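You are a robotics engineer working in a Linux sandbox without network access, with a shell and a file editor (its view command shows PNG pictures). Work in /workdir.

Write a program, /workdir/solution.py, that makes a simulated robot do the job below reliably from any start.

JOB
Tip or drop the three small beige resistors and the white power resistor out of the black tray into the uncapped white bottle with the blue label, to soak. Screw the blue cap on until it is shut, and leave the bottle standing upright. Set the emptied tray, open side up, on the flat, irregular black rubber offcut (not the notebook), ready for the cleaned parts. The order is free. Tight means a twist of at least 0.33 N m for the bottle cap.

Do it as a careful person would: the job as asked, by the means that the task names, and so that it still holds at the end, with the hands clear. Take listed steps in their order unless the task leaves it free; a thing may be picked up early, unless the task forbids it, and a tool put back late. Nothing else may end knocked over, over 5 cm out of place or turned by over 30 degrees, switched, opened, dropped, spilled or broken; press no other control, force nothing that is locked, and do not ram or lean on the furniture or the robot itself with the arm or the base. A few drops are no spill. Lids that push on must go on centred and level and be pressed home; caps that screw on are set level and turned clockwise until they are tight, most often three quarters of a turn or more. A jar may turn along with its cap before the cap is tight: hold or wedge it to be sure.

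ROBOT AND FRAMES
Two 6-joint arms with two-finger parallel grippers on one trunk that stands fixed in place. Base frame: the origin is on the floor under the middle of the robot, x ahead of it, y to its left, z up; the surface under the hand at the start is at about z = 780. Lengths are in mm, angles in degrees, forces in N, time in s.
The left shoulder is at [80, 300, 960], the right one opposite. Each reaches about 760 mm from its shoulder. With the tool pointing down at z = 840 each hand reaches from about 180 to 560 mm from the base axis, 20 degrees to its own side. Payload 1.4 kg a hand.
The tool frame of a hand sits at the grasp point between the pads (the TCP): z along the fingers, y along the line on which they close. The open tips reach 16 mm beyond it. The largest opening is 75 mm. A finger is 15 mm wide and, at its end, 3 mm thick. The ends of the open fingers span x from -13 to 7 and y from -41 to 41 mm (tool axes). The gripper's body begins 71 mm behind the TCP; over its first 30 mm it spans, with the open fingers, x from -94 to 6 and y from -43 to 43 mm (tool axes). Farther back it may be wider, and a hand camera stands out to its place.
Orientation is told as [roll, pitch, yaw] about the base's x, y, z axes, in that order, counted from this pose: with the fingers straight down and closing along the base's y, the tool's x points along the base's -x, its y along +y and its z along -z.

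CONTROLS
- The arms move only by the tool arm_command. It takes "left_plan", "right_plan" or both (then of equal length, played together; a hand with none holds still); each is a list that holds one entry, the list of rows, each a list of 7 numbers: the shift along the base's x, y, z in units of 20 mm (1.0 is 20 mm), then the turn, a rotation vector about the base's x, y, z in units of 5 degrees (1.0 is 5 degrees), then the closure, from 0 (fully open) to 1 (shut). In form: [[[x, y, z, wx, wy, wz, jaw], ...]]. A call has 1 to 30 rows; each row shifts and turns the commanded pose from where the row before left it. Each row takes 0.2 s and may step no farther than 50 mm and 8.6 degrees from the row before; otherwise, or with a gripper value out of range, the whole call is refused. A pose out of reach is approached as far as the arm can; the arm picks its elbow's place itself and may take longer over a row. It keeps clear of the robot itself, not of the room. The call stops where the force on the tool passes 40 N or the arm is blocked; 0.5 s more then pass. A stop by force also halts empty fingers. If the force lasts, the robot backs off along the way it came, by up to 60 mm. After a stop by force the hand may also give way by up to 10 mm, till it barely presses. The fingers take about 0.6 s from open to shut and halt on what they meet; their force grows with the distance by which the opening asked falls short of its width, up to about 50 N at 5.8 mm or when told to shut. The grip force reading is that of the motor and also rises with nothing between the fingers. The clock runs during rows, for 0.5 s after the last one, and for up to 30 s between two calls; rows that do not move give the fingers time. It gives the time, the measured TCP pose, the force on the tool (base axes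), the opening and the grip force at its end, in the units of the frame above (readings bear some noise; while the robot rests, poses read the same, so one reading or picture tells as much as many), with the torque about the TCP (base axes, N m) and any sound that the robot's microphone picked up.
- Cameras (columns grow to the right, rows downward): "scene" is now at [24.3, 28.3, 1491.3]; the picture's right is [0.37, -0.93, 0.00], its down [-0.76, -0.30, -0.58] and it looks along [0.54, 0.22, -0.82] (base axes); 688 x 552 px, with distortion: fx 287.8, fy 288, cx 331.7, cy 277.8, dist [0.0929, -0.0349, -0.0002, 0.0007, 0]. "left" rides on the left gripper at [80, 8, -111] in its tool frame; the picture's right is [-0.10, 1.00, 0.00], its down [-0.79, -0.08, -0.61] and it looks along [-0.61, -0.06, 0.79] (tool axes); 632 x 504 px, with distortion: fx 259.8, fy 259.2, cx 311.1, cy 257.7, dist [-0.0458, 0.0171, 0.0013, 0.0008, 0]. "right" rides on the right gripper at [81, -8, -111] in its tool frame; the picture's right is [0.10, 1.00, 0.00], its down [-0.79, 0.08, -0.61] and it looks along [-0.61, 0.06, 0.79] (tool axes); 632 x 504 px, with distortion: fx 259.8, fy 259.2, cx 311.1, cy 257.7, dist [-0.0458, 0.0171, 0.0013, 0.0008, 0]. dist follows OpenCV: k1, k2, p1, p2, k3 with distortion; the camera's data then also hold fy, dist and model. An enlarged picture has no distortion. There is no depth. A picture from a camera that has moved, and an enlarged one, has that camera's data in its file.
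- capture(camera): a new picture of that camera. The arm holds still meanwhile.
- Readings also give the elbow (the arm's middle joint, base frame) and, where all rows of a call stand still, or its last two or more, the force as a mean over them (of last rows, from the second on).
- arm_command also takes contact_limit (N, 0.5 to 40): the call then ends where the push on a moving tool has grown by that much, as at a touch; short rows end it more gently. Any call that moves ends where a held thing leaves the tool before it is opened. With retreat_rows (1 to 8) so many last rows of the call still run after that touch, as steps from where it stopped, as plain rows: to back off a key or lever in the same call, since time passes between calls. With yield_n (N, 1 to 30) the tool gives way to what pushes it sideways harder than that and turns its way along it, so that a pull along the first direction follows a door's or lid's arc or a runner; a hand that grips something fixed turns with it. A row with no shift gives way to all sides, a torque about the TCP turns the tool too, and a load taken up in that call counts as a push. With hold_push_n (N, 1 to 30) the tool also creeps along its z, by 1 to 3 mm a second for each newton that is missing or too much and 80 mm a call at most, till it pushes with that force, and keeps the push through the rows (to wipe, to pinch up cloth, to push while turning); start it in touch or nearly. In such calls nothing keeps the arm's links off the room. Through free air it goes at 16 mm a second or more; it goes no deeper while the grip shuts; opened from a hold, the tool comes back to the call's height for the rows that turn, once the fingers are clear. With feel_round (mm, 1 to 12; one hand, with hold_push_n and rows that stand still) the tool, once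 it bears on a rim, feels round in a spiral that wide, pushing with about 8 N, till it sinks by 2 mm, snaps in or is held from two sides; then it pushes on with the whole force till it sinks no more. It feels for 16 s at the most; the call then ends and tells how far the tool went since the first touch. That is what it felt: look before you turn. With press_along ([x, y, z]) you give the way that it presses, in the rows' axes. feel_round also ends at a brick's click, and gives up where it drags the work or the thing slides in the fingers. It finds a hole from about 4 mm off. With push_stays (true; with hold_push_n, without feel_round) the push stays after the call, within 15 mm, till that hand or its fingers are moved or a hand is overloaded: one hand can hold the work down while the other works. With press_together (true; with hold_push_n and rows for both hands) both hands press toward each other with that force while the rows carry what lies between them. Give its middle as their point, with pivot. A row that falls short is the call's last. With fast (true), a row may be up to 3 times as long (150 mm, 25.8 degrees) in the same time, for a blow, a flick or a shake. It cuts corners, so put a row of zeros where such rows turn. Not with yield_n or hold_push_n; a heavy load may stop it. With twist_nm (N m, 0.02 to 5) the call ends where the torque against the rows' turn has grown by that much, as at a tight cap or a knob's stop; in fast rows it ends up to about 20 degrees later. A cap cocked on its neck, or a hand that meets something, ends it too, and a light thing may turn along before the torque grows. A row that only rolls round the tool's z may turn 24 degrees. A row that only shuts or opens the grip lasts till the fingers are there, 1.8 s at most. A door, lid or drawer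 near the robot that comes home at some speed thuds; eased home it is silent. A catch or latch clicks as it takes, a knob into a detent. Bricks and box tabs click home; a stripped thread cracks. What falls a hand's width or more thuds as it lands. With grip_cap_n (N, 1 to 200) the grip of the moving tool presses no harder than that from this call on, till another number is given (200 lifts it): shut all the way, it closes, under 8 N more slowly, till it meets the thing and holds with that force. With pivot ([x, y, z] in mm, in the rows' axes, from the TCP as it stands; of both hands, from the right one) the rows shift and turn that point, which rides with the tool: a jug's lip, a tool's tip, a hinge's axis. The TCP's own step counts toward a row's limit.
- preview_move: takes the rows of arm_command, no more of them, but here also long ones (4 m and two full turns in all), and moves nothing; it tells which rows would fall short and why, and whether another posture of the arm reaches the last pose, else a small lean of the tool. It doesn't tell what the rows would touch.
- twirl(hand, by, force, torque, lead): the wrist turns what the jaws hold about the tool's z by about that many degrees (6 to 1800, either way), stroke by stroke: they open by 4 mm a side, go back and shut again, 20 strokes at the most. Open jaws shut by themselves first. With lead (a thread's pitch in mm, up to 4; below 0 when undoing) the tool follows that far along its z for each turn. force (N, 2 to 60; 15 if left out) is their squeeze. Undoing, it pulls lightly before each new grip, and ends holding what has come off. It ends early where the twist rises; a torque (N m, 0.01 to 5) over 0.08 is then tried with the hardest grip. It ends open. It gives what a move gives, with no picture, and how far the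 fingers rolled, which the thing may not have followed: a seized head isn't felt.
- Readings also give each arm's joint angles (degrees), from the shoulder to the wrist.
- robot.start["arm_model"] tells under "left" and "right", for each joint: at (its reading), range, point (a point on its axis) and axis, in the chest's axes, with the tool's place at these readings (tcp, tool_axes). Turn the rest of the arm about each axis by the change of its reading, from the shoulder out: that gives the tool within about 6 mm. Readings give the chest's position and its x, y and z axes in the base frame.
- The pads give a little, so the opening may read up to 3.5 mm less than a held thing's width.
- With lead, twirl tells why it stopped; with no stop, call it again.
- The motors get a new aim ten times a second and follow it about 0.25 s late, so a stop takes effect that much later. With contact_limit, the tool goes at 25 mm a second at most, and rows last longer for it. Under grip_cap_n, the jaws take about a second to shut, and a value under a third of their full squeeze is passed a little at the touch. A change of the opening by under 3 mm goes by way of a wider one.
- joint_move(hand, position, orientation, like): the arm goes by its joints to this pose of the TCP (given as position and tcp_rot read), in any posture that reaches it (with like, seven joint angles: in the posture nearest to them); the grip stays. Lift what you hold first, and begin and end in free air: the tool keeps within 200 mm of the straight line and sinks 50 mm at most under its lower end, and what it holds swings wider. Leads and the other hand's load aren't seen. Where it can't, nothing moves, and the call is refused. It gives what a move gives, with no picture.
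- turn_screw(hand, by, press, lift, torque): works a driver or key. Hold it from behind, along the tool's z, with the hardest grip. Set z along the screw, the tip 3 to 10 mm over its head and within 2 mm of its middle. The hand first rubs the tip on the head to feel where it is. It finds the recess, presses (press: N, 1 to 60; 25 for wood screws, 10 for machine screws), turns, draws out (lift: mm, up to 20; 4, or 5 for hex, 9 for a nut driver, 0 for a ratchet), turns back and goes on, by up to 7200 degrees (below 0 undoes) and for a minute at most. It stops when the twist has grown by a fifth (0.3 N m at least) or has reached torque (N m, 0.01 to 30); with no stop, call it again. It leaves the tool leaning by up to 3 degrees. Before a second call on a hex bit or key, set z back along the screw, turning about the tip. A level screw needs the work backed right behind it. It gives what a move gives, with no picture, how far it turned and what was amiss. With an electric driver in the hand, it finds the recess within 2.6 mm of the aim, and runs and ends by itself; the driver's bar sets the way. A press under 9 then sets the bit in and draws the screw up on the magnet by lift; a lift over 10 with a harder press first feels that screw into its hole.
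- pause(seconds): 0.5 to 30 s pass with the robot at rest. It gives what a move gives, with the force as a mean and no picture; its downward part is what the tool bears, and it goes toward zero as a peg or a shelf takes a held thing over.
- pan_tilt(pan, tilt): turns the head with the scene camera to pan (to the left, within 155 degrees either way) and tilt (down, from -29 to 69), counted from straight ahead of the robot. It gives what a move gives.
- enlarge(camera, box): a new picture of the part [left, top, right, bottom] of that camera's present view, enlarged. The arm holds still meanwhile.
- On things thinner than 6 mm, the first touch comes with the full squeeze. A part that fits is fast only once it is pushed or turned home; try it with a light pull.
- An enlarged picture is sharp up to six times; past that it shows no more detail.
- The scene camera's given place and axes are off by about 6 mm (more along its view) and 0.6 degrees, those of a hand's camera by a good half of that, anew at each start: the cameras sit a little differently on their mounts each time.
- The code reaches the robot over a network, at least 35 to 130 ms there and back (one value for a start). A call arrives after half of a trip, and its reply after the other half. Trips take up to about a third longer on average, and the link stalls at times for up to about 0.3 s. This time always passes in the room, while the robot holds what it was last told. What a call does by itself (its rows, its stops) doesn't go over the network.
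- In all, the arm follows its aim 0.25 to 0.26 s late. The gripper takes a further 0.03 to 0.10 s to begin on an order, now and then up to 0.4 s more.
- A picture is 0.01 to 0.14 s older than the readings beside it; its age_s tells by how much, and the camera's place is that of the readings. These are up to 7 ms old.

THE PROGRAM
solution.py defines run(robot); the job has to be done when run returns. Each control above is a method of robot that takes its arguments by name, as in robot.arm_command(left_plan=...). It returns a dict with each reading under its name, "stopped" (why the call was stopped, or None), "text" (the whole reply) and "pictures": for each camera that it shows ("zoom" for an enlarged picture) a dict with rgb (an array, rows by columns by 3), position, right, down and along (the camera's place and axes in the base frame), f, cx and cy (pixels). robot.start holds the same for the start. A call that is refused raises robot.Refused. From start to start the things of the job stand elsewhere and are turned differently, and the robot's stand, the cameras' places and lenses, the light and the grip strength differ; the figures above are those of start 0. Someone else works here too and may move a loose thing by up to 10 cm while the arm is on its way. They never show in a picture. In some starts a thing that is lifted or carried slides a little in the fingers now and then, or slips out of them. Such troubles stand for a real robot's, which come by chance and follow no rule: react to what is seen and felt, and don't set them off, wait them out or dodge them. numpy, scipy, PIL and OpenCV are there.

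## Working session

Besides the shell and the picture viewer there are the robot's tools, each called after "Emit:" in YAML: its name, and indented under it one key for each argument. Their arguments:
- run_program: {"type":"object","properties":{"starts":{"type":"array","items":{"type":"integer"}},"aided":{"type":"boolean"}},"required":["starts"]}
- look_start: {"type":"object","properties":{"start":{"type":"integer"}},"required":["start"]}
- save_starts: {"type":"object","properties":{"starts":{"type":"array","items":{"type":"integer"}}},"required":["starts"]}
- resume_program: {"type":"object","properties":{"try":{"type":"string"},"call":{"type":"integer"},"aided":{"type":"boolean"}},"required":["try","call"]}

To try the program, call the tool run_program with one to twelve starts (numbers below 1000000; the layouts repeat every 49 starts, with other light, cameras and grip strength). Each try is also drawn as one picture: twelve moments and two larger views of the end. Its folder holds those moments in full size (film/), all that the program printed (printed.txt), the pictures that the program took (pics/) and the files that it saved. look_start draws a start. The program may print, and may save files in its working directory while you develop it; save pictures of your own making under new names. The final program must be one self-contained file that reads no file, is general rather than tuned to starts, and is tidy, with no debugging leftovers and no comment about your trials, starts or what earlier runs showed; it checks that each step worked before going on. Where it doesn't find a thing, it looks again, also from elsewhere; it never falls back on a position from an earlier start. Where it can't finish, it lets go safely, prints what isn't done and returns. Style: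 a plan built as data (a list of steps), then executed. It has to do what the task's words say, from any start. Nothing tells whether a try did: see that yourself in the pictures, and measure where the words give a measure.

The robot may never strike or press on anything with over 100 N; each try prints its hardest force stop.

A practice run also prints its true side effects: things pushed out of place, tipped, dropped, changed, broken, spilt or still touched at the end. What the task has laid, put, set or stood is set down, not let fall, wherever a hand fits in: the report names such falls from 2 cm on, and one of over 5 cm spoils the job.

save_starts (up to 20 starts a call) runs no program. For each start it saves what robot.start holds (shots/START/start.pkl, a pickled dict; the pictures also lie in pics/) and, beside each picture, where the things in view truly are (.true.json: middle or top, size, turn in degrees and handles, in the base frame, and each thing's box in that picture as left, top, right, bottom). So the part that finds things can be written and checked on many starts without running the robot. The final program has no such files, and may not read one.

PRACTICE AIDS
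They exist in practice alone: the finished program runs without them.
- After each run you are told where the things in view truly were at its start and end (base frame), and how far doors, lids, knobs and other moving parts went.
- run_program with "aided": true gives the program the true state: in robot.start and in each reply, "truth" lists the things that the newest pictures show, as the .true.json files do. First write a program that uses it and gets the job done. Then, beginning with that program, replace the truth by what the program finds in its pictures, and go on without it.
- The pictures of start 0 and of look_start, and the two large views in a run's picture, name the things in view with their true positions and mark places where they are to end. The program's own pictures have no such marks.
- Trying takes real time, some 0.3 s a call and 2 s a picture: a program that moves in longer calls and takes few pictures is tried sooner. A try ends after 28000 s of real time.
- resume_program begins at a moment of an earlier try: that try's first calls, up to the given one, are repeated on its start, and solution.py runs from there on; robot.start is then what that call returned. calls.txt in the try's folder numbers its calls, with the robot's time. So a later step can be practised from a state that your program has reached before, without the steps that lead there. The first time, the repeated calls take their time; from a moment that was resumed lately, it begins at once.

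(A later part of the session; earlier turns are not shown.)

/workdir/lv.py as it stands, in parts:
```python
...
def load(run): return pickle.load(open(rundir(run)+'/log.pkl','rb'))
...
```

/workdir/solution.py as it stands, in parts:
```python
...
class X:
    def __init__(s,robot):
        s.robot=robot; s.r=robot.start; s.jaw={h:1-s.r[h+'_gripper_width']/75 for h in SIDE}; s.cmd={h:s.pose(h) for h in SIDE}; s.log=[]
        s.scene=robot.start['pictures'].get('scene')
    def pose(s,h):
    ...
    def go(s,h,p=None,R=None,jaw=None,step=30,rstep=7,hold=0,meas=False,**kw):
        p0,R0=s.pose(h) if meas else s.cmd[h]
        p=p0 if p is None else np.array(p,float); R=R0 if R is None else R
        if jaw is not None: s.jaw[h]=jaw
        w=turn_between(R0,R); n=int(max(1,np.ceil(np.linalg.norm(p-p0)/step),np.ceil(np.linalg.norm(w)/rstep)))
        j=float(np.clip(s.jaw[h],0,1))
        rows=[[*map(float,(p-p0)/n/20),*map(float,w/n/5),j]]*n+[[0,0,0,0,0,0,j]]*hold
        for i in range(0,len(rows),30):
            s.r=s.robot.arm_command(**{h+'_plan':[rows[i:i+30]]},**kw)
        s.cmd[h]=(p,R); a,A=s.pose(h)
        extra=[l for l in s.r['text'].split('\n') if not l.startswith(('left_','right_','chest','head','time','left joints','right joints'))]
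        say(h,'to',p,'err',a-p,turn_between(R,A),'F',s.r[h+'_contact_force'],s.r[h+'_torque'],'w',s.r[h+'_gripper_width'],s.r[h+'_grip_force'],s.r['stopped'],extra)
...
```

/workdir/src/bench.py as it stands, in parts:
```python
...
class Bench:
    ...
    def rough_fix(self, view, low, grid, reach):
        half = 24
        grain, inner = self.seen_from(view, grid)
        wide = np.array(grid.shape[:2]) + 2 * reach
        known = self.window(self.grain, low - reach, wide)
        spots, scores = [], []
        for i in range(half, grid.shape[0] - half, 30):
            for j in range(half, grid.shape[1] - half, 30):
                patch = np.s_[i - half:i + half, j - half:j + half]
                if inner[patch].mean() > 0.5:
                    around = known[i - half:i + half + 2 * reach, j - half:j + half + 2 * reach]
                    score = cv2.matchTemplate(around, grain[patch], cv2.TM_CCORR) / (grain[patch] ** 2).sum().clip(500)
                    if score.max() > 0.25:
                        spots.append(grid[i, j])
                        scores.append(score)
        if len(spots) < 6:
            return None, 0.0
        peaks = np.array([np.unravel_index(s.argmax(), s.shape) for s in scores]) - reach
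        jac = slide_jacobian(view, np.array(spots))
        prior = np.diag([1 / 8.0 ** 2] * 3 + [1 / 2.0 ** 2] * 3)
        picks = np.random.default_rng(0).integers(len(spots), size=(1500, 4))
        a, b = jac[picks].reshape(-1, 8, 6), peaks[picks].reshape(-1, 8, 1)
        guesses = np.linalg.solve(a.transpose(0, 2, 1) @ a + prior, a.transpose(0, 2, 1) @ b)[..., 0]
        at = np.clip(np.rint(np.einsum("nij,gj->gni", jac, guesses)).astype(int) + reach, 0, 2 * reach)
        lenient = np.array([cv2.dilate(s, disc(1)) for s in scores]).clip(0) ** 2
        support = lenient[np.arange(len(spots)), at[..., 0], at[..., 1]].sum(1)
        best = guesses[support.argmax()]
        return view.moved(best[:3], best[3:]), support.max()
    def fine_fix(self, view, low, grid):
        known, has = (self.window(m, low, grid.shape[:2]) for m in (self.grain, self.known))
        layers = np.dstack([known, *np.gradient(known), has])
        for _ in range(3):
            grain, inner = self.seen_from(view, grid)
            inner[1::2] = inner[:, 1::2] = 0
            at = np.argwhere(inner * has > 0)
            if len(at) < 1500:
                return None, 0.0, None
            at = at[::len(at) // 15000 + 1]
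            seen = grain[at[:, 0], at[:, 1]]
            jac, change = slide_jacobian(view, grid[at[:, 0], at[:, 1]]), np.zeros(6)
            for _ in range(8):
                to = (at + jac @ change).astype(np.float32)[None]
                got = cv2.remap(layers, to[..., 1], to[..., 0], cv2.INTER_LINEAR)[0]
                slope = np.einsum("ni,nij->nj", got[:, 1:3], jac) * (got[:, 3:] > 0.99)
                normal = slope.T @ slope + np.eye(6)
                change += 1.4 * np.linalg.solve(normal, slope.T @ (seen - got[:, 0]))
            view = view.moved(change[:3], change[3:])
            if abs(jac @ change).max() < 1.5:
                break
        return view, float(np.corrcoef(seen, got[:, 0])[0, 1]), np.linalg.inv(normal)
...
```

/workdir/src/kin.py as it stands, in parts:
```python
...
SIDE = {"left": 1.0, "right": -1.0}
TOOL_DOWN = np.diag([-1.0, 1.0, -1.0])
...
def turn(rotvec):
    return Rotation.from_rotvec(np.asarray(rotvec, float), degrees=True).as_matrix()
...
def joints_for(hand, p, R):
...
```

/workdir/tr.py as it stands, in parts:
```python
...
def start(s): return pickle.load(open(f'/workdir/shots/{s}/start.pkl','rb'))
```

View /workdir/v/a.png

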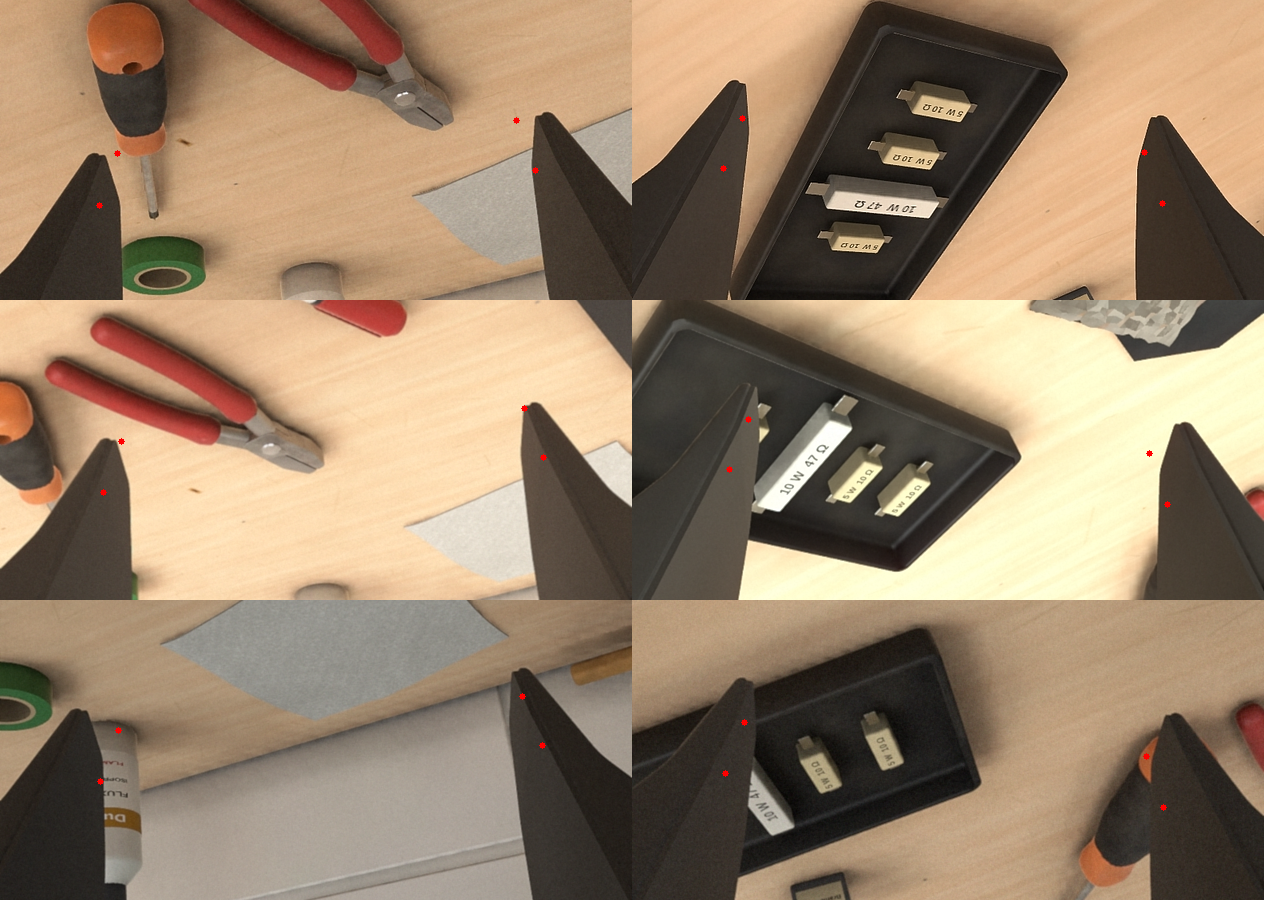

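```bash
cd /workdir; df -h . | tail -1; cat >> src/kin.py <<'E'
def about(axis, degrees):
    return turn(np.multiply.outer(degrees, np.eye(3)[axis]))
def links_at(hand, q):
    q = np.asarray(q, float)
    side = SIDE[hand]
    swing = about(2, -side * q[..., 0])
    shoulder = np.array([60.0, 300.0 * side, 960.0]) + 20.0 * swing[..., 0]
    upper = swing @ about(1, q[..., 1])
    elbow = shoulder + 264.0 * upper[..., 2]
    fore = upper @ about(1, q[..., 3] - 90)
    pitch = elbow + fore @ [245.0, 0.0, 60.0]
    link = fore @ about(1, q[..., 4])
    wrist = pitch + 74.0 * link[..., 0]
    R = link @ about(2, side * (q[..., 5] - 90)) @ about(1, 90) @ about(2, -side * q[..., 6])
    return elbow, pitch, wrist, wrist + R @ [44.0, 0.0, 166.3], R
E
cat > t8.py <<'E'
import pickle
from scipy.optimize import least_squares
exec(open('src/kin.py').read())
np.set_printoptions(precision=2,suppress=True,linewidth=200)
D=pickle.load(open('fixes.pkl','rb'))
for name,sig in [('base',[1,1,1,4,4,4]+[15]*3+[.6]*2+[3]*3+[.4]*2+[1e-3]*3+[1e-3]*3),('tool',[1,1,1,4,4,4]+[8]*3+[.6]*2+[20]*3+[.4]*2+[1e-3]*3+[1e-3]*3),('all',[1,1,1,4,4,4]+[15]*3+[.6]*2+[15]*3+[.4]*2+[.5]*3+[1]*3)]:
 print(name); sig=np.array(sig)
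 for run in ['5.4','5.5','5.6']:
  for h in SIDE:
    d=[x for x in D if (x[0]==run or run=='5.6' and x[0]=='6.6') and x[1]==h]
    if run=='5.6' and h=='left': d=[x for x in d if -7<x[4][1]<-3]
    P=np.array([x[2][h+'_position'] for x in d]);R=Rotation.from_euler('xyz',[x[2][h+'_tcp_rot'] for x in d],degrees=True).as_matrix()@TOOL_DOWN
    Q=np.array([joints_for(h,p,r) for p,r in zip(P,R)])
    assert abs(links_at(h,Q)[3]-P).max()<.01 and abs(links_at(h,Q)[4]-R).max()<1e-4
    Pt=P+[x[3] for x in d];Rt=turn([x[4] for x in d])@R
    def res(u):
        s=u*sig;q=Q.copy();q[:,[0,1,3,4,5,6]]+=s[:6]
        e,pi,w,p,_=links_at(h,Q);rad=lambda a:np.hypot(a[:,0]-60,a[:,1]-300*SIDE[h])
        q[:,1]+=s[16]*rad(w)/400;q[:,3]+=s[17]*(rad(w)-rad(e))/250;q[:,4]+=s[18]*(rad(w)-rad(pi))/74
        p,r=links_at(h,q)[3:];B=turn([*s[9:11],0]);c=np.array([450,0,780])
        p=(p+r@s[11:14]-c)@B.T;p=p+p@np.array([[s[19],s[21],0],[s[21],s[20],0],[0,0,(s[19]+s[20])/2]])/100+c+s[6:9];r=B@r@turn([*s[14:16],0])
        return np.r_[np.hstack([p-Pt,4*Rotation.from_matrix(r@Rt.transpose(0,2,1)).as_rotvec(degrees=True)]).ravel(),u]
    o=least_squares(res,np.zeros(len(sig)));s=o.x*sig
    print(run,h,o.fun[:-len(sig)].reshape(-1,6).std(0)/[1,1,1,4,4,4],*([s[:6].round(1),s[6:9].round(),s[11:14].round(),s[16:19].round(1),s[19:].round(1)] if name=='all' else []))
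E
python t8.py
```

```text
/dev/vda        252G  1.8G   80G   3% /
base
5.4 left [0.36 0.77 0.59 0.12 0.09 0.18]
5.4 right [0.47 0.99 0.77 0.16 0.14 0.2 ]
5.5 left [0.78 1.49 1.03 0.16 0.12 0.19]
5.5 right [0.94 1.86 1.62 0.23 0.19 0.24]
5.6 left [1.02 1.07 1.77 0.18 0.31 0.17]
5.6 right [0.63 1.45 0.91 0.18 0.16 0.19]
tool
5.4 left [0.36 0.75 0.58 0.12 0.09 0.18]
5.4 right [0.43 1.   0.77 0.16 0.14 0.19]
5.5 left [0.77 1.5  1.04 0.15 0.12 0.19]
5.5 right [0.95 1.86 1.61 0.23 0.19 0.24]
5.6 left [1.02 1.08 1.77 0.18 0.31 0.17]
5.6 right [0.68 1.43 0.89 0.18 0.16 0.19]
all
5.4 left [0.37 0.7  0.54 0.09 0.07 0.17] [0.2 0.1 0.2 0.2 0.8 0.3] [-3. -4.  3.] [-0. -1.  6.] [0.3 0.2 0.2] [-0.1 -0.1  0.1]
5.4 right [0.29 0.75 0.54 0.14 0.07 0.19] [-0.7  0.7  0.2  0.5 -2.2  1.5] [-1. -6.  8.] [-1.  1. -5.] [0.3 0.3 0.4] [-0.1 -0.4  0.5]
5.5 left [0.4  0.75 0.51 0.13 0.11 0.18] [-0.5  0.2  0.2 -0.7 -1.5 -3.2] [-2. -0.  6.] [ 2. -0.  1.] [0.4 0.2 0.4] [-1.2 -1.4 -0. ]
5.5 right [0.41 1.15 0.69 0.22 0.13 0.24] [0.4 0.2 0.3 0.2 1.  1.3] [ 3. -4.  4.] [-3. -2.  2.] [ 0.2 -0.   0.4] [-1.1 -2.   0.2]
5.6 left [0.98 0.98 1.67 0.17 0.31 0.18] [-1.5 -0.  -1.  -4.2 -1.3 -3.2] [-18.  -7.   0.] [-5.  1. -1.] [0.4 0.4 0.4] [-0.2  0.5  0.3]
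5.6 right [0.54 1.   0.42 0.16 0.09 0.19] [ 0.5  0.6  0.1  1.2  0.7 -7.5] [13.  2.  6.] [-2. -2. -2.] [0.2 0.2 0.5] [ 0.1 -1.3  0.2]
```

```bash
cd /workdir; mkdir -p old; mv t[0-9].py old/; cp -r src old/src1; rm src/*; 
cat > src/10_geometry.py <<'E'
import copy
from collections import namedtuple

import cv2
import numpy as np
from scipy.optimize import least_squares
from scipy.spatial.transform import Rotation

BENCH_Z = 780.0
UP = np.array([0.0, 0.0, 1.0])
SIDE = {"left": 1.0, "right": -1.0}


class Failed(Exception):
    """A step did not work; the message tells what was seen or felt."""


# ---------------------------------------------------------------- geometry

def unit(v):
    v = np.asarray(v, float)
    return v / np.maximum(np.linalg.norm(v, axis=-1, keepdims=True), 1e-9)


def turn(rotvec):
    return Rotation.from_rotvec(np.asarray(rotvec, float), degrees=True).as_matrix()


def about(axis, degrees):
    return turn(np.multiply.outer(degrees, np.eye(3)[axis]))


def turn_between(a, b):
    return Rotation.from_matrix(b @ np.swapaxes(a, -1, -2)).as_rotvec(degrees=True)


def bearing(v):
    return float(np.degrees(np.arctan2(v[1], v[0])))


def toward(degrees):
    return about(2, degrees)[..., 0]


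def wrap(degrees, period=360.0):
    return (degrees + period / 2) % period - period / 2


def angle_between(a, b):
    return float(np.degrees(np.arccos(np.clip(unit(a) @ unit(b), -1, 1))))


def apart(a, b):
    """Distance along the bench."""
    return np.linalg.norm(np.asarray(a)[..., :2] - np.asarray(b)[..., :2], axis=-1)


class Pose:
    """A place p and axes R (as columns); poses chain with @."""

    def __init__(self, p, R=None):
        self.p = np.array(p, float)
        self.R = np.eye(3) if R is None else R

    def __matmul__(self, other):
        return Pose(self.p + self.R @ other.p, self.R @ other.R)

    def inverse(self):
        return Pose(-self.p @ self.R, self.R.T)

    def at(self, points):
        return self.p + np.asarray(points, float) @ self.R.T

    def local(self, points):
        return (np.asarray(points, float) - self.p) @ self.R

    def moved(self, shift, rotvec=(0, 0, 0)):
        return Pose(self.p + shift, turn(rotvec) @ self.R)

    def raised(self, height):
        return Pose(self.p + height * UP, self.R)

    def way_to(self, other):
        return np.r_[other.p - self.p, turn_between(self.R, other.R)]

    def part_way(self, other, share):
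        way = share * self.way_to(other)
        return self.moved(way[:3], way[3:])

    @property
    def yaw(self):
        return bearing(self.R[:, 0])


TOOL_DOWN = np.diag([-1.0, 1.0, -1.0])


def tool(heading, lean=0.0):
    """Tool axes with the jaws closing across the heading and the fingers raised toward it by lean."""
    return about(2, heading) @ about(1, -lean) @ TOOL_DOWN


# ---------------------------------------------------------------- arm kinematics

JOINT_RANGE = np.array([[-148, 173], [-88, 118], [22, 175], [-88, 88], [2, 178], [-118, 118]], float)
UPPER_ARM, FOREARM, WRIST_LINK = 264.0, np.array([245.0, 0.0, 60.0]), 74.0
WRIST_TO_TCP = np.array([44.0, 0.0, 166.3])
Links = namedtuple("Links", "shoulder elbow pitch wrist p R")


def arm_base(hand):
    return np.array([60.0, 300.0 * SIDE[hand], 960.0])


def links_at(hand, q):
    """Places of the joints and the pose of the tool for one or many sets of six joint angles."""
    q, side = np.asarray(q, float), SIDE[hand]
    swing = about(2, -side * q[..., 0])
    shoulder = arm_base(hand) + 20.0 * swing[..., 0]
    upper = swing @ about(1, q[..., 1])
    elbow = shoulder + UPPER_ARM * upper[..., 2]
    fore = upper @ about(1, q[..., 2] - 90)
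    pitch = elbow + fore @ FOREARM
    link = fore @ about(1, q[..., 3])
    wrist = pitch + WRIST_LINK * link[..., 0]
    R = link @ about(2, side * (q[..., 4] - 90)) @ about(1, 90) @ about(2, -side * q[..., 5])
    return Links(shoulder, elbow, pitch, wrist, wrist + R @ WRIST_TO_TCP, R)


def pose_at(hand, q):
    return Pose(*links_at(hand, q)[-2:])


def joints_for(hand, pose):
    """Joint angles for a pose of the tool; beyond the arm's length the elbow comes out straight."""
    R, side, fore = pose.R, SIDE[hand], np.linalg.norm(FOREARM)
    wrist = pose.at(-WRIST_TO_TCP) - arm_base(hand)
    swing = np.arctan2(wrist[1], wrist[0])
    out = np.array([np.cos(swing), np.sin(swing), 0.0])
    yaw = np.arcsin(np.clip(R[:, 2] @ [-out[1], out[0], 0.0], -1, 1))
    dip = np.arctan2(-R[2, 2], R[:, 2] @ out)
    far, high = wrist @ out - 20.0 - WRIST_LINK * np.cos(dip), wrist[2] + WRIST_LINK * np.sin(dip)
    bend = np.arccos(np.clip((far ** 2 + high ** 2 - UPPER_ARM ** 2 - fore ** 2) / (2 * UPPER_ARM * fore), -1, 1))
    lift = np.arctan2(far, high) - np.arctan2(fore * np.sin(bend), UPPER_ARM + fore * np.cos(bend))
    elbow = bend + np.arctan2(FOREARM[2], FOREARM[0])
    under = -np.sin(dip) * out - np.cos(dip) * UP
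    roll = np.arctan2(under @ R[:, 1], under @ R[:, 0])
    return np.degrees([-side * swing, lift, elbow, dip - lift - elbow + np.pi / 2, np.pi / 2 + side * yaw, side * roll])


def joint_slack(q):
    return float(min((q - JOINT_RANGE[:, 0]).min(), (JOINT_RANGE[:, 1] - q).min()))


class ArmErrors:
    """How an arm's true pose differs from its reading, learnt from poses measured with its camera."""

    # Joint zeros, shift and tilt of the base, shift and tilt of the tool, sag of three joints.
    SPREAD = np.array([1, 1, 1, 4, 4, 4] + [15] * 3 + [0.6] * 2 + [3] * 3 + [0.4] * 2 + [0.3] * 3)
    USUAL = np.array([0] * 16 + [0.3] * 3)

    def __init__(self, hand):
        self.hand = hand
        self.values = self.USUAL.copy()
        self.samples = []
        self.rest = np.zeros(6)

    def joint_errors(self, q, values):
        links = links_at(self.hand, q)
        elbow, pitch, wrist = (apart(at, arm_base(self.hand)) for at in links[1:4])
        levers = np.stack([wrist / 400, (wrist - elbow) / 250, (wrist - pitch) / WRIST_LINK], -1)
        errors = np.zeros_like(q) + values[:6]
        errors[..., 1:4] += values[16:] * levers
        return errors

    @staticmethod
    def ends(values):
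        middle, tilt = np.array([450.0, 0.0, BENCH_Z]), turn([*values[9:11], 0])
        return Pose(middle - tilt @ middle + values[6:9], tilt), Pose(values[11:14], turn([*values[14:16], 0]))

    def modelled(self, q, values):
        links = links_at(self.hand, q + self.joint_errors(q, values))
        base, tip = self.ends(values)
        return base.at(links.p + links.R @ tip.p), base.R @ links.R @ tip.R

    def local_rest(self, q):
        """What the model left unexplained at the latest sample; it fades with the change of posture."""
        if not self.samples:
            return self.rest
        return self.rest * np.exp(-np.sum(((q - self.samples[-1][0]) / [40, 40, 60, 60, 40, 150]) ** 2))

    def true(self, reading):
        q = joints_for(self.hand, reading)
        rest = self.local_rest(q)
        return Pose(*self.modelled(q, self.values)).moved(rest[:3], rest[3:])

    def joints(self, pose, rounds=2):
        """The joint readings at which the tool truly has this pose."""
        base, tip = self.ends(self.values)
        rest, errors = np.zeros(6), self.values[:6]
        for left in range(rounds, -1, -1):
            q = joints_for(self.hand, base.inverse() @ pose.moved(-rest[:3], -rest[3:]) @ tip.inverse()) - errors
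            if left:
                rest, errors = self.local_rest(q), self.joint_errors(q, self.values)
        return q

    def learn(self, reading, pose):
        self.samples = self.samples[-39:] + [(joints_for(self.hand, reading), pose.p, pose.R)]
        q, p, R = (np.array(column) for column in zip(*self.samples))

        def misfit(u):
            place, axes = self.modelled(q, self.USUAL + u * self.SPREAD)
            return np.r_[(place - p).ravel() / 1.2, turn_between(R, axes).ravel() / 0.3, u]

        fit = least_squares(misfit, (self.values - self.USUAL) / self.SPREAD, max_nfev=4)
        self.values = self.USUAL + fit.x * self.SPREAD
        self.rest = Pose(*self.modelled(q[-1], self.values)).way_to(pose)


E
cat > src/20_bench.py <<'E'
# ---------------------------------------------------------------- pictures

def blur(image, sigma):
    return cv2.GaussianBlur(image.astype(np.float32), (0, 0), sigma)


def disc(radius):
    return cv2.getStructuringElement(cv2.MORPH_ELLIPSE, (2 * radius + 1,) * 2)


def morph(mask, how, radius):
    return cv2.morphologyEx(mask.astype(np.uint8), how, disc(radius)).astype(bool)


def blobs(mask, least, most=np.inf):
    """The [row, column] cells of each connected part whose area is within the limits."""
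    count, labels, stats, _ = cv2.connectedComponentsWithStats(mask.astype(np.uint8))
    return [np.argwhere(labels == k) for k in range(1, count) if least <= stats[k, cv2.CC_STAT_AREA] <= most]


def hull_mask(shape, points):
    """The filled convex hull of [column, row] points."""
    mask = np.zeros(shape[:2], np.uint8)
    cv2.fillConvexPoly(mask, cv2.convexHull(np.rint(np.clip(points, -9999, 9999)).astype(np.int32)), 1)
    return mask.astype(bool)


def pick(image, pixels):
    pixels = np.asarray(pixels, np.float32)
    return cv2.remap(image, pixels[..., 0], pixels[..., 1], cv2.INTER_LINEAR)


def level_grid(low, shape, z, step=1.0):
    x, y = np.meshgrid(low[0] + step * np.arange(shape[0]), low[1] + step * np.arange(shape[1]), indexing="ij")
    return np.stack([x, y, np.full(x.shape, float(z))], -1)


class View:
    """A picture with its camera. `covered` marks where the camera's own fingers may hide things."""

    def __init__(self, picture):
        self.rgb = np.ascontiguousarray(picture["rgb"])
        axes = np.array([picture["right"], picture["down"], picture["along"]], float).T
        self.pose = Pose(picture["position"], Rotation.from_matrix(axes).as_matrix())
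        self.focal = np.array([picture["f"], picture.get("fy", picture["f"])], float)
        self.centre = np.array([picture["cx"], picture["cy"]], float)
        self.dist = np.array(picture.get("dist", np.zeros(5)), float)
        self.size = np.array(self.rgb.shape[1::-1])
        self.covered = np.zeros(self.rgb.shape[:2], np.uint8)

    def placed(self, pose):
        other = copy.copy(self)
        other.pose = pose
        return other

    def project(self, points):
        c = self.pose.local(points)
        depth = np.maximum(c[..., 2], 1.0)
        x, y = c[..., 0] / depth, c[..., 1] / depth
        k1, k2, p1, p2, k3 = self.dist
        r2 = np.minimum(x * x + y * y, 2.6)
        gain = 1 + r2 * (k1 + r2 * (k2 + r2 * k3))
        bent = np.stack([x * gain + 2 * p1 * x * y + p2 * (r2 + 2 * x * x),
                         y * gain + p1 * (r2 + 2 * y * y) + 2 * p2 * x * y], -1)
        return bent * self.focal + self.centre

    def rays(self, pixels):
        pixels = np.asarray(pixels, float)
        flat = ((pixels - self.centre) / self.focal).reshape(-1, 1, 2)
        xy = cv2.undistortPoints(flat, np.eye(3), self.dist).reshape(pixels.shape)
        return unit(np.concatenate([xy, np.ones_like(xy[..., :1])], -1) @ self.pose.R.T)

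    def on_level(self, pixels, z):
        rays = self.rays(pixels)
        return self.pose.p + rays * ((z - self.pose.p[2]) / np.minimum(rays[..., 2:], -0.02))

    def sees(self, points):
        points = np.asarray(points, float)
        pixels = self.project(points)
        inside = (self.pose.local(points)[..., 2] > 20) & ((pixels >= 2) & (pixels <= self.size - 3)).all(-1)
        at = np.clip(pixels, 0, self.size - 1).astype(int)
        return inside & (self.covered[at[..., 1], at[..., 0]] == 0)

    def sample(self, points, image=None):
        return pick(self.rgb if image is None else image, self.project(points))

    def pixels_per_mm(self, point):
        return self.focal[0] / max(self.pose.local(point)[2], 20.0)


# ---------------------------------------------------------------- the bench as a map

def wood_colour(rgb, valid):
    colours = rgb[valid].astype(np.float32)[::7]
    likely = colours[(colours[:, 0] > 120) & (colours[:, 0] > 1.12 * colours[:, 2])]
    return np.median(likely, 0) if len(likely) > 50 else np.float32([235, 195, 160])


def wood_mask(rgb, valid):
    off = np.log((blur(rgb, 1.0) + 4) / (wood_colour(rgb, valid) + 4))
    return valid & (off[..., 1] > -0.45) & (abs(np.diff(off, axis=-1)) < [0.13, 0.11]).all(-1)


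def grain_of(rgb, wood, smooth):
    """The wood's grain at even contrast, and where it is known."""
    known = morph(wood, cv2.MORPH_ERODE, 3).astype(np.float32)

    def mean(image, sigma):
        return blur(image, sigma) / (blur(known, sigma) + 1e-4)

    tone = np.log(rgb[..., 1:].sum(-1, dtype=np.float32) + 8) * known
    detail = (mean(tone, smooth) - mean(tone, 4.0)) * known
    detail = (detail - mean(detail, 4.0)) * known
    return np.clip(detail / (mean(abs(detail), 12.0) + 1e-3), -3, 3) * known, known


def slide_jacobian(view, points):
    """How the spots seen at these bench points slide when the camera shifts and turns."""
    rays = points - view.pose.p
    motion = np.concatenate([np.broadcast_to(np.eye(3), (len(rays), 3, 3)),
                             np.radians(np.cross(np.eye(3), rays[:, None])).transpose(0, 2, 1)], 2)
    return motion[:, :2] - (rays[:, :2] / rays[:, 2:])[..., None] * motion[:, 2:]


class Bench:
    """The bench from above, a cell per mm. Its grain tells where a hand's camera truly is."""

    LOW, SHAPE = np.array([0, -850]), (950, 1550)

    def __init__(self, views):
        self.wood = np.zeros(self.SHAPE, bool)
        self.dark = np.zeros(self.SHAPE, bool)
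        total, count = np.zeros((2, *self.SHAPE), np.float32)
        for view in views:
            corners = view.on_level(view.size * [[0, 0], [1, 0], [0, 1], [1, 1]], BENCH_Z)
            first, last = self.cells(corners.min(0)), self.cells(corners.max(0))
            if (last - first).min() < 20:
                continue
            part = np.s_[first[0]:last[0], first[1]:last[1]]
            grid = level_grid(self.LOW + first, last - first, BENCH_Z)
            rgb, valid = view.sample(grid), view.sees(grid)
            wood = wood_mask(rgb, valid)
            grain, known = grain_of(rgb, wood, 1.0)
            self.wood[part][valid] = wood[valid]
            self.dark[part][valid] = (rgb.max(-1) < 0.42 * wood_colour(rgb, valid).max())[valid]
            total[part] += grain
            count[part] += known
        self.grain, self.known = total / np.maximum(count, 1), np.minimum(count, 1)
        bare = blobs(morph(self.wood, cv2.MORPH_OPEN, 4), 20000)
        if not bare:
            raise Failed("no bench top is in view")
        self.top = hull_mask(self.SHAPE, max(bare, key=len)[:, ::-1])

    def cells(self, points):
        return np.clip(np.rint(np.asarray(points)[..., :2] - self.LOW), 0, np.array(self.SHAPE) - 1).astype(int)

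    def read(self, layer, points):
        at = self.cells(points)
        return layer[at[..., 0], at[..., 1]]

    def patch(self, points):
        """The cells within the convex hull of these points."""
        return hull_mask(self.SHAPE, (np.asarray(points)[:, :2] - self.LOW)[:, ::-1])

    def window(self, layer, low, shape):
        at = np.asarray(low[:2]) - self.LOW
        return cv2.warpAffine(layer, np.float32([[1, 0, -at[1]], [0, 1, -at[0]]]), (shape[1], shape[0]))

    @staticmethod
    def grain_in(view, grid):
        rays = grid - view.pose.p
        far = np.linalg.norm(rays, axis=-1)
        valid = view.sees(grid) & (far < 520) & (-rays[..., 2] > 0.33 * far)
        rgb = view.sample(grid, cv2.GaussianBlur(view.rgb, (0, 0), 0.6))
        return grain_of(rgb, wood_mask(rgb, valid), 0.8)

    def rough_fix(self, view, grid, reach):
        """Seeks patches of grain in the map and takes the camera pose that most of them agree on."""
        half = 24
        grain, known = self.grain_in(view, grid)
        mapped = self.window(self.grain, grid[0, 0] - reach, np.array(grid.shape[:2]) + 2 * reach)
        spots, scores = [], []
        for i in range(half, grid.shape[0] - half, 30):
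            for j in range(half, grid.shape[1] - half, 30):
                patch = np.s_[i - half:i + half, j - half:j + half]
                if known[patch].mean() > 0.5:
                    around = mapped[i - half:i + half + 2 * reach, j - half:j + half + 2 * reach]
                    score = cv2.matchTemplate(around, grain[patch], cv2.TM_CCORR) / max((grain[patch] ** 2).sum(), 500)
                    if score.max() > 0.25:
                        spots.append(grid[i, j])
                        scores.append(score)
        if len(spots) < 6:
            return None
        peaks = np.array([np.unravel_index(score.argmax(), score.shape) for score in scores]) - reach
        slides = slide_jacobian(view, np.array(spots))
        draws = np.random.default_rng(0).integers(len(spots), size=(1500, 4))
        a, b = slides[draws].reshape(-1, 8, 6), peaks[draws].reshape(-1, 8, 1)
        prior = np.diag(np.repeat([8.0, 2.0], 3) ** -2)
        guesses = np.linalg.solve(a.transpose(0, 2, 1) @ a + prior, a.transpose(0, 2, 1) @ b)[..., 0]
        at = np.clip(np.rint(np.einsum("nij,gj->gni", slides, guesses)).astype(int) + reach, 0, 2 * reach)
        lenient = np.array([cv2.dilate(score, disc(1)) for score in scores]).clip(0) ** 2
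        best = guesses[lenient[np.arange(len(spots)), at[..., 0], at[..., 1]].sum(1).argmax()]
        return view.placed(view.pose.moved(best[:3], best[3:]))

    def fine_fix(self, view, grid):
        """Lays all the grain in view onto the map; gives the view so placed and how well it matches."""
        mapped, has = (self.window(layer, grid[0, 0], grid.shape) for layer in (self.grain, self.known))
        layers = np.dstack([mapped, *np.gradient(mapped), has])
        for _ in range(4):
            grain, known = self.grain_in(view, grid)
            at = 2 * np.argwhere((known * has)[::2, ::2] > 0)
            if len(at) < 2000:
                return view, 0.0
            at = at[::len(at) // 15000 + 1]
            seen, slides = grain[at[:, 0], at[:, 1]], slide_jacobian(view, grid[at[:, 0], at[:, 1]])
            change = np.zeros(6)
            for _ in range(8):
                got = pick(layers, (at + slides @ change)[None, :, ::-1])[0]
                slope = np.einsum("ni,nij->nj", got[:, 1:3], slides) * (got[:, 3:] > 0.99)
                change += 1.4 * np.linalg.solve(slope.T @ slope + np.eye(6), slope.T @ (seen - got[:, 0]))
            view = view.placed(view.pose.moved(change[:3], change[3:]))
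            if abs(slides @ change).max() < 1.0:
                break
        return view, float(seen @ got[:, 0] / (np.linalg.norm(seen) * np.linalg.norm(got[:, 0]) + 1e-6))

    def fix(self, view, reach, swings):
        """The view at its true pose, or None where its grain isn't found in the map."""
        ahead = view.pose.R @ unit([0, -0.35, 1])
        middle = view.pose.p + ahead * min(300, (BENCH_Z - view.pose.p[2]) / min(ahead[2], -0.1))
        grid = level_grid(np.rint(middle) - 230, (460, 460), BENCH_Z)
        for swing in swings:
            rough = self.rough_fix(view.placed(view.pose.moved(0, swing)), grid, reach)
            if rough is not None:
                fine, match = self.fine_fix(rough, grid)
                note("   match", round(match, 2), swing)
                if match > 0.4:
                    return fine
        return None


E
cat > src/40_arm.py <<'E'
# ---------------------------------------------------------------- the robot

FULL_OPENING = 75.0
TIP_Z = 16.0
TIP_CORNER = np.array([1.5, 1.3, TIP_Z])  # a fingertip's foremost point in its camera; y counts from the pad
FINGER = np.array([[x, y, z] for z, xs, ys in [(17.5, (3.5, -9), (-0.3, 4.5)), (0, (8, -14), (-0.3, 9)),
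                                               (-58, (9, -84), (-0.3, 31))] for x in xs for y in ys])
GRIPPER_BODY = np.array([[x, y, z] for x in (8, -96) for y in (-70, 70) for z in (-54, -101)])
FINGER_BALLS = np.array([[-3, 2, 9, 7], [-4, 3, -5, 10], [-8, 5, -22, 15], [-12, 12, -45, 20],
                         [-35, 8, -38, 16], [-62, 12, -60, 22], [-35, 12, -62, 22]], float)
HAND_BALLS = np.array([[-18, 25, -84, 27], [-18, -25, -84, 27], [-70, 25, -84, 27], [-70, -25, -84, 27],
                       [-48, 0, -120, 40], [-44, 0, -166, 42], [-90, 0, -166, 40],
                       [88, 0, -120, 26], [50, 0, -125, 14], [15, 0, -125, 14]], float)


def balls_at(hand, q, opening):
    """Balls that fill the fingers (first), the hand and the arm: centres for each posture, and radii."""
    links = links_at(hand, np.atleast_2d(q))
    finger = FINGER_BALLS + [0, opening / 2, 0, 0]
    balls = np.vstack([finger, finger * [1, -1, 1, 1], HAND_BALLS])
    on_hand = links.p[:, None] + balls[:, :3] @ links.R.transpose(0, 2, 1)
    on_arm = np.stack([links.pitch + share * (links.elbow - links.pitch) for share in np.linspace(0, 1, 5)], 1)
    return np.concatenate([on_hand, on_arm], 1), np.r_[balls[:, 3], [55.0] * 5]


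class Rig:
    """The robot with its latest readings and its head camera."""

    def __init__(self, robot):
        self.robot = robot
        self.state = dict(robot.start)
        self.lenses = {name: View(picture) for name, picture in robot.start.get("pictures", {}).items()}

    def call(self, control, **arguments):
        try:
            reply = getattr(self.robot, control)(**arguments)
        except self.robot.Refused as refusal:
            raise Failed(f"{control} was refused: {refusal}") from refusal
        self.state.update(reply)
        return reply

    def wait(self, seconds):
        return self.call("pause", seconds=seconds)

    def capture(self, camera):
        self.lenses[camera] = View(self.call("capture", camera=camera)["pictures"][camera])
        return self.lenses[camera]

    def enlarge(self, camera, middle, times):
        size = self.lenses[camera].size
        half = size / times / 2
        middle = np.clip(middle, half, size - half)
        box = [int(edge) for edge in np.r_[middle - half, middle + half]]
        return View(self.call("enlarge", camera=camera, box=box)["pictures"]["zoom"])


class Arm:
    """One arm, moved in true poses; `aim` is its commanded pose as the robot itself reckons it."""

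    def __init__(self, rig, name):
        self.rig, self.name = rig, name
        self.errors = ArmErrors(name)
        self.aim = self.reading()
        self.opening = min(self.width(), FULL_OPENING)
        self.mount = None

    def reads(self, what):
        return np.array(self.rig.state[f"{self.name}_{what}"], float)

    def reading(self):
        turned = Rotation.from_euler("xyz", self.reads("tcp_rot"), degrees=True).as_matrix()
        return Pose(self.reads("position"), turned @ TOOL_DOWN)

    def pose(self):
        return self.errors.true(self.reading())

    def posture(self):
        return joints_for(self.name, self.aim)

    def width(self):
        return float(self.reads("gripper_width"))

    def slack(self, *poses):
        """The least angle that any joint has left at these poses."""
        return min(joint_slack(self.errors.joints(pose, rounds=0)) for pose in poses)

    def play(self, aims, **options):
        """Runs a row for each aim; tells why the robot stopped early, or None."""
        closure = float(np.clip(1 - self.opening / FULL_OPENING, 0, 1))
        for first in range(0, len(aims), 30):
            rows = []
            for aim in aims[first:first + 30]:
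                rows.append([*(self.aim.way_to(aim) / np.repeat([20, 5], 3)).tolist(), closure])
                self.aim = aim
            reply = self.rig.call("arm_command", **{f"{self.name}_plan": [rows]}, **options)
            why = reply["stopped"] or ("out of reach" if "out of reach" in reply["text"] else None)
            if why:
                self.aim = self.reading()
                return why
        return None

    def line(self, pose, step=15.0, swing=5.0, **options):
        goal = pose_at(self.name, self.errors.joints(pose))
        way = self.aim.way_to(goal)
        count = int(max(np.linalg.norm(way[:3]) / step, np.linalg.norm(way[3:]) / swing)) + 1
        return self.play([self.aim.part_way(goal, (k + 1) / count) for k in range(count)], **options)

    def go(self, pose, **options):
        why = self.line(pose, **options)
        if why:
            raise Failed(f"the {self.name} hand was stopped: {why}")

    def sweep(self, postures, step=36.0):
        """Moves through joint postures, easing in and out."""
        corners = [self.posture(), *postures]
        q = np.vstack([np.linspace(a, b, 40) for a, b in zip(corners, corners[1:])])
        links = links_at(self.name, q)
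        rows = np.max([np.linalg.norm(np.diff(links.p, axis=0), axis=1) / step,
                       np.linalg.norm(turn_between(links.R[:-1], links.R[1:]), axis=1) / 7.5,
                       abs(np.diff(q, axis=0)).max(1) / 8.0], 0)
        along = np.r_[0, np.cumsum(rows + 1e-9)]
        count = int(along[-1]) + 5
        pace = np.minimum(1, np.minimum(np.arange(1, count + 1), np.arange(count, 0, -1)) / 5)
        marks = np.cumsum(pace) / pace.sum() * along[-1]
        why = self.play([pose_at(self.name, at) for at in np.array([np.interp(marks, along, j) for j in q.T]).T])
        if why:
            raise Failed(f"the {self.name} hand was stopped: {why}")

    def settle(self, pose, within=0.7, tries=5):
        """Leans the command against the joints' friction until the tool is at the pose."""
        for _ in range(tries):
            way = self.pose().way_to(pose)
            note("   settle", way)
            if np.linalg.norm(way[:3]) < within and np.linalg.norm(way[3:]) < 0.8:
                break
            way = np.clip(0.9 * way, -5, 5)
            self.play([self.aim.moved(way[:3], way[3:])])

    def jaws(self, opening, **options):
        self.opening = opening
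        self.play([self.aim], **options)

    def seen(self, view):
        """A picture of this hand's camera, put at its true pose and with the gripper marked."""
        on_tool = view.placed(self.mount)
        finger = FINGER + [0, self.width() / 2, 0]
        parts = [hull_mask(view.rgb.shape, on_tool.project(part)) for part in (finger, finger * [1, -1, 1], GRIPPER_BODY)]
        on_tool.covered = np.any(parts, 0).astype(np.uint8)
        return on_tool.placed(self.pose() @ self.mount)

    def close_up(self, point, times):
        lens = self.rig.lenses[self.name].placed(self.pose() @ self.mount)
        return self.seen(self.rig.enlarge(self.name, lens.project(point), times))


E
cat > src/dev.py <<'E'
import pickle, time as _time
np.set_printoptions(precision=1, suppress=True, linewidth=200)
Pose.__repr__ = lambda s: f"<{s.p} x{s.R[:,0].round(2).tolist()} z{s.R[:,2].round(2).tolist()}>"
_LOG = []
_KEPT = []
def note(*a):
    with open('say.txt', 'a') as f: print(f"[{len(_LOG)}]", *[round(float(x), 2) if isinstance(x, (float, np.floating)) else x for x in a], file=f)
def keep(name, view=None, **extra):
    d = dict(name=name, call=len(_LOG))
    if view is not None: d['view'] = dict(view.__dict__, pose=(view.pose.p, view.pose.R))
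    d.update({k: (('pose', v.p, v.R) if isinstance(v, Pose) else v) for k, v in extra.items()})
    _KEPT.append(d)
    return view
class Logged:
    def __init__(s, robot): s._r = robot; s.start = robot.start; s.Refused = robot.Refused
    def __getattr__(s, name):
        def f(**kw):
            r = getattr(s._r, name)(**kw)
            _LOG.append((name, kw, {k: v for k, v in r.items() if k != 'pictures'}))
            if name not in ('capture', 'enlarge'):
                extra = [l for l in r['text'].split('\n') if not l.startswith(('left_', 'right_', 'chest', 'head', 'time', 'left joints', 'right joints'))]
                if extra or r['stopped']: note('  >>', name, r['stopped'], extra)
            return r
        return f
_run = run
def run(robot):
    try: _run(Logged(robot))
    finally: pickle.dump(dict(log=_LOG, kept=_KEPT, truth=robot.start.get('truth')), open('log.pkl', 'wb'))
E
cat > src/x5.py <<'E'
def run(robot):
    rig=Rig(robot); A={h:Arm(rig,h) for h in SIDE}
    T={t['name']:t for t in robot.start['truth']}
    rig.call('pan_tilt',pan=-10,tilt=60)
    for h,a in A.items():
        a.go(a.pose().raised(95)); a.sweep([[a.posture()[0],0,85,60,90,0],[-95,-10,90,40,90,0]])
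    S=keep('scene',rig.capture('scene'))
    tiles=[keep('map',rig.enlarge('scene',S.project([px,py,780]),4.6)) for px in [430,660] for py in [-330,0,330]]
    for n in ['alcohol bottle','screw tray','bottle cap','antistatic rubber offcut']:
        keep(n,rig.enlarge('scene',S.project(T[n]['centre']),6))
    B=Bench(tiles)
    def look(a,name):
        rig.wait(0.8); v=rig.capture(a.name)
        if a.mount is None: a.mount=a.reading().inverse()@v.pose
        note('mount',(a.reading().inverse()@v.pose).p)
        v=a.seen(v); f=B.fix(v,45,[[0,0,s] for s in (0,3.5,-3.5,7,-7)])
        if f is not None:
            note('fix',a.pose().way_to(f.pose@a.mount.inverse())); a.errors.learn(a.reading(),f.pose@a.mount.inverse())
        keep(name,f or v,tool=a.pose(),fixed=f is not None)
    for h,a in A.items():
        a.sweep([[0,-10,90,30,90,0]]); rig.wait(1); v=rig.capture(h); a.mount=a.reading().inverse()@v.pose
        for w in [20,45,75]:
            a.jaws(w); rig.wait(.5); keep('tips',a.close_up(a.pose().at([0,0,10]),3),tool=a.pose(),width=a.width(),hand=h)
        def to(p,head,lean): a.sweep([a.errors.joints(Pose(p,tool(head,lean)))])
        if h=='right':
            c=np.array(T['screw tray']['centre']); az=bearing(c-arm_base(h))
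            for d,hd,l in [([-60,-40,130],0,10),([-30,-20,50],-40,10),([-30,-20,40],60,10),([20,0,40],0,25)]:
                to(c+d,az+hd,l); look(a,'tray'); keep('trayz',a.close_up(c,2),tool=a.pose())
            to(c+[0,0,150],az,40)
            b=np.array(T['alcohol bottle']['centre']);b[2]=925; az=bearing(b-arm_base(h))
            for back,up in [(150,30),(120,-25),(45,-25),(45,25),(0,25)]:
                P=Pose(b-toward(az)*back+UP*up,tool(az,90)); a.sweep([a.errors.joints(P)]); a.settle(P); rig.wait(.8)
                keep('side',a.seen(rig.capture(h)),tool=a.pose()); keep('sidez',a.close_up(b-[0,0,30],2.2),tool=a.pose())
            to([400,-200,1000],10,40)
        else:
            b=np.array(T['alcohol bottle']['centre']);b[2]=925; az=bearing(b-arm_base(h))
            to(b+[-50,0,60],az,10); look(a,'top')
            to(b+[0,0,50],az,15); look(a,'top'); keep('topz',a.close_up(b-[0,0,30],2.5),tool=a.pose())
        a.sweep([[a.posture()[0],0,85,60,90,0],[-95,-10,90,40,90,0]])
E
cat src/[1-8]*.py src/x5.py src/dev.py > solution.py; python -c "import solution"
```

```text
(no output)
```

Emit:
run_program:
  starts: [0,16]
  aided: true

```text
start 0: the program ran to its end; ended at 137 s after 106 calls; force stops 0; side effects: none; picture: runs/007_start0/film.png
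truly, at the start (base frame, mm): small resistor middle [558.0, -128.0, 788.0], turned 69.0 degrees; alcohol bottle middle [513.0, 228.0, 852.0], turned -81.0 degrees; small resistor middle [535.0, -119.0, 788.0], turned 69.0 degrees; small resistor middle [488.0, -101.0, 788.0], turned 69.0 degrees; power resistor middle [511.0, -110.0, 789.0], turned 69.0 degrees; screw tray middle [516.0, -112.0, 788.0], turned 69.0 degrees; antistatic rubber offcut middle [455.0, 73.0, 781.0], turned -90.0 degrees; bottle cap middle [520.0, 160.0, 787.0], turned -90.0 degrees; empty antistatic bag middle [500.0, 59.0, 784.0], turned -52.0 degrees; marker pen middle [695.0, 205.0, 789.0], turned 28.0 degrees; nine volt battery middle [710.0, -135.0, 804.0], turned -102.0 degrees; notebook middle [770.0, 395.0, 786.0], turned -77.0 degrees; glass fuse middle [680.0, -600.0, 783.0], turned -20.0 degrees; pliers middle [773.0, 113.0, 788.0], turned 18.0 degrees
truly, at the end (base frame, mm): small resistor middle [558.0, -128.0, 788.0], turned 69.0 degrees; alcohol bottle middle [513.0, 228.0, 852.0], turned -81.0 degrees; small resistor middle [535.0, -119.0, 788.0], turned 69.0 degrees; small resistor middle [488.0, -101.0, 788.0], turned 69.0 degrees; power resistor middle [511.0, -110.0, 789.0], turned 69.0 degrees; screw tray middle [516.0, -112.0, 788.0], turned 69.0 degrees; antistatic rubber offcut middle [455.0, 73.0, 781.0], turned -90.0 degrees

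start 16: the program ran to its end; ended at 120 s after 99 calls; force stops 0; side effects: none; picture: runs/007_start16/film.png
truly, at the start (base frame, mm): small resistor middle [527.0, -185.0, 788.0], turned 119.0 degrees; alcohol bottle middle [443.0, 219.0, 852.0], turned 115.0 degrees; small resistor middle [505.0, -197.0, 788.0], turned 119.0 degrees; small resistor middle [462.0, -222.0, 788.0], turned 119.0 degrees; power resistor middle [484.0, -209.0, 789.0], turned 119.0 degrees; screw tray middle [488.0, -207.0, 788.0], turned 119.0 degrees; antistatic rubber offcut middle [455.0, -24.0, 781.0], turned -90.0 degrees; bottle cap middle [520.0, 160.0, 787.0], turned -90.0 degrees; empty antistatic bag middle [500.0, -38.0, 784.0], turned -52.0 degrees; nine volt battery middle [710.0, -232.0, 804.0], turned -102.0 degrees; marker pen middle [695.0, 108.0, 789.0], turned 28.0 degrees; notebook middle [770.0, 298.0, 786.0], turned -77.0 degrees; glass fuse middle [680.0, -600.0, 783.0], turned -20.0 degrees; cross screwdriver middle [780.0, -102.0, 795.0], turned -28.0 degrees
truly, at the end (base frame, mm): small resistor middle [527.0, -185.0, 788.0], turned 119.0 degrees; alcohol bottle middle [443.0, 219.0, 852.0], turned 115.0 degrees; small resistor middle [505.0, -197.0, 788.0], turned 119.0 degrees; small resistor middle [462.0, -222.0, 788.0], turned 119.0 degrees; power resistor middle [484.0, -209.0, 789.0], turned 119.0 degrees; screw tray middle [488.0, -207.0, 788.0], turned 119.0 degrees; antistatic rubber offcut middle [455.0, -24.0, 781.0], turned -90.0 degrees
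```

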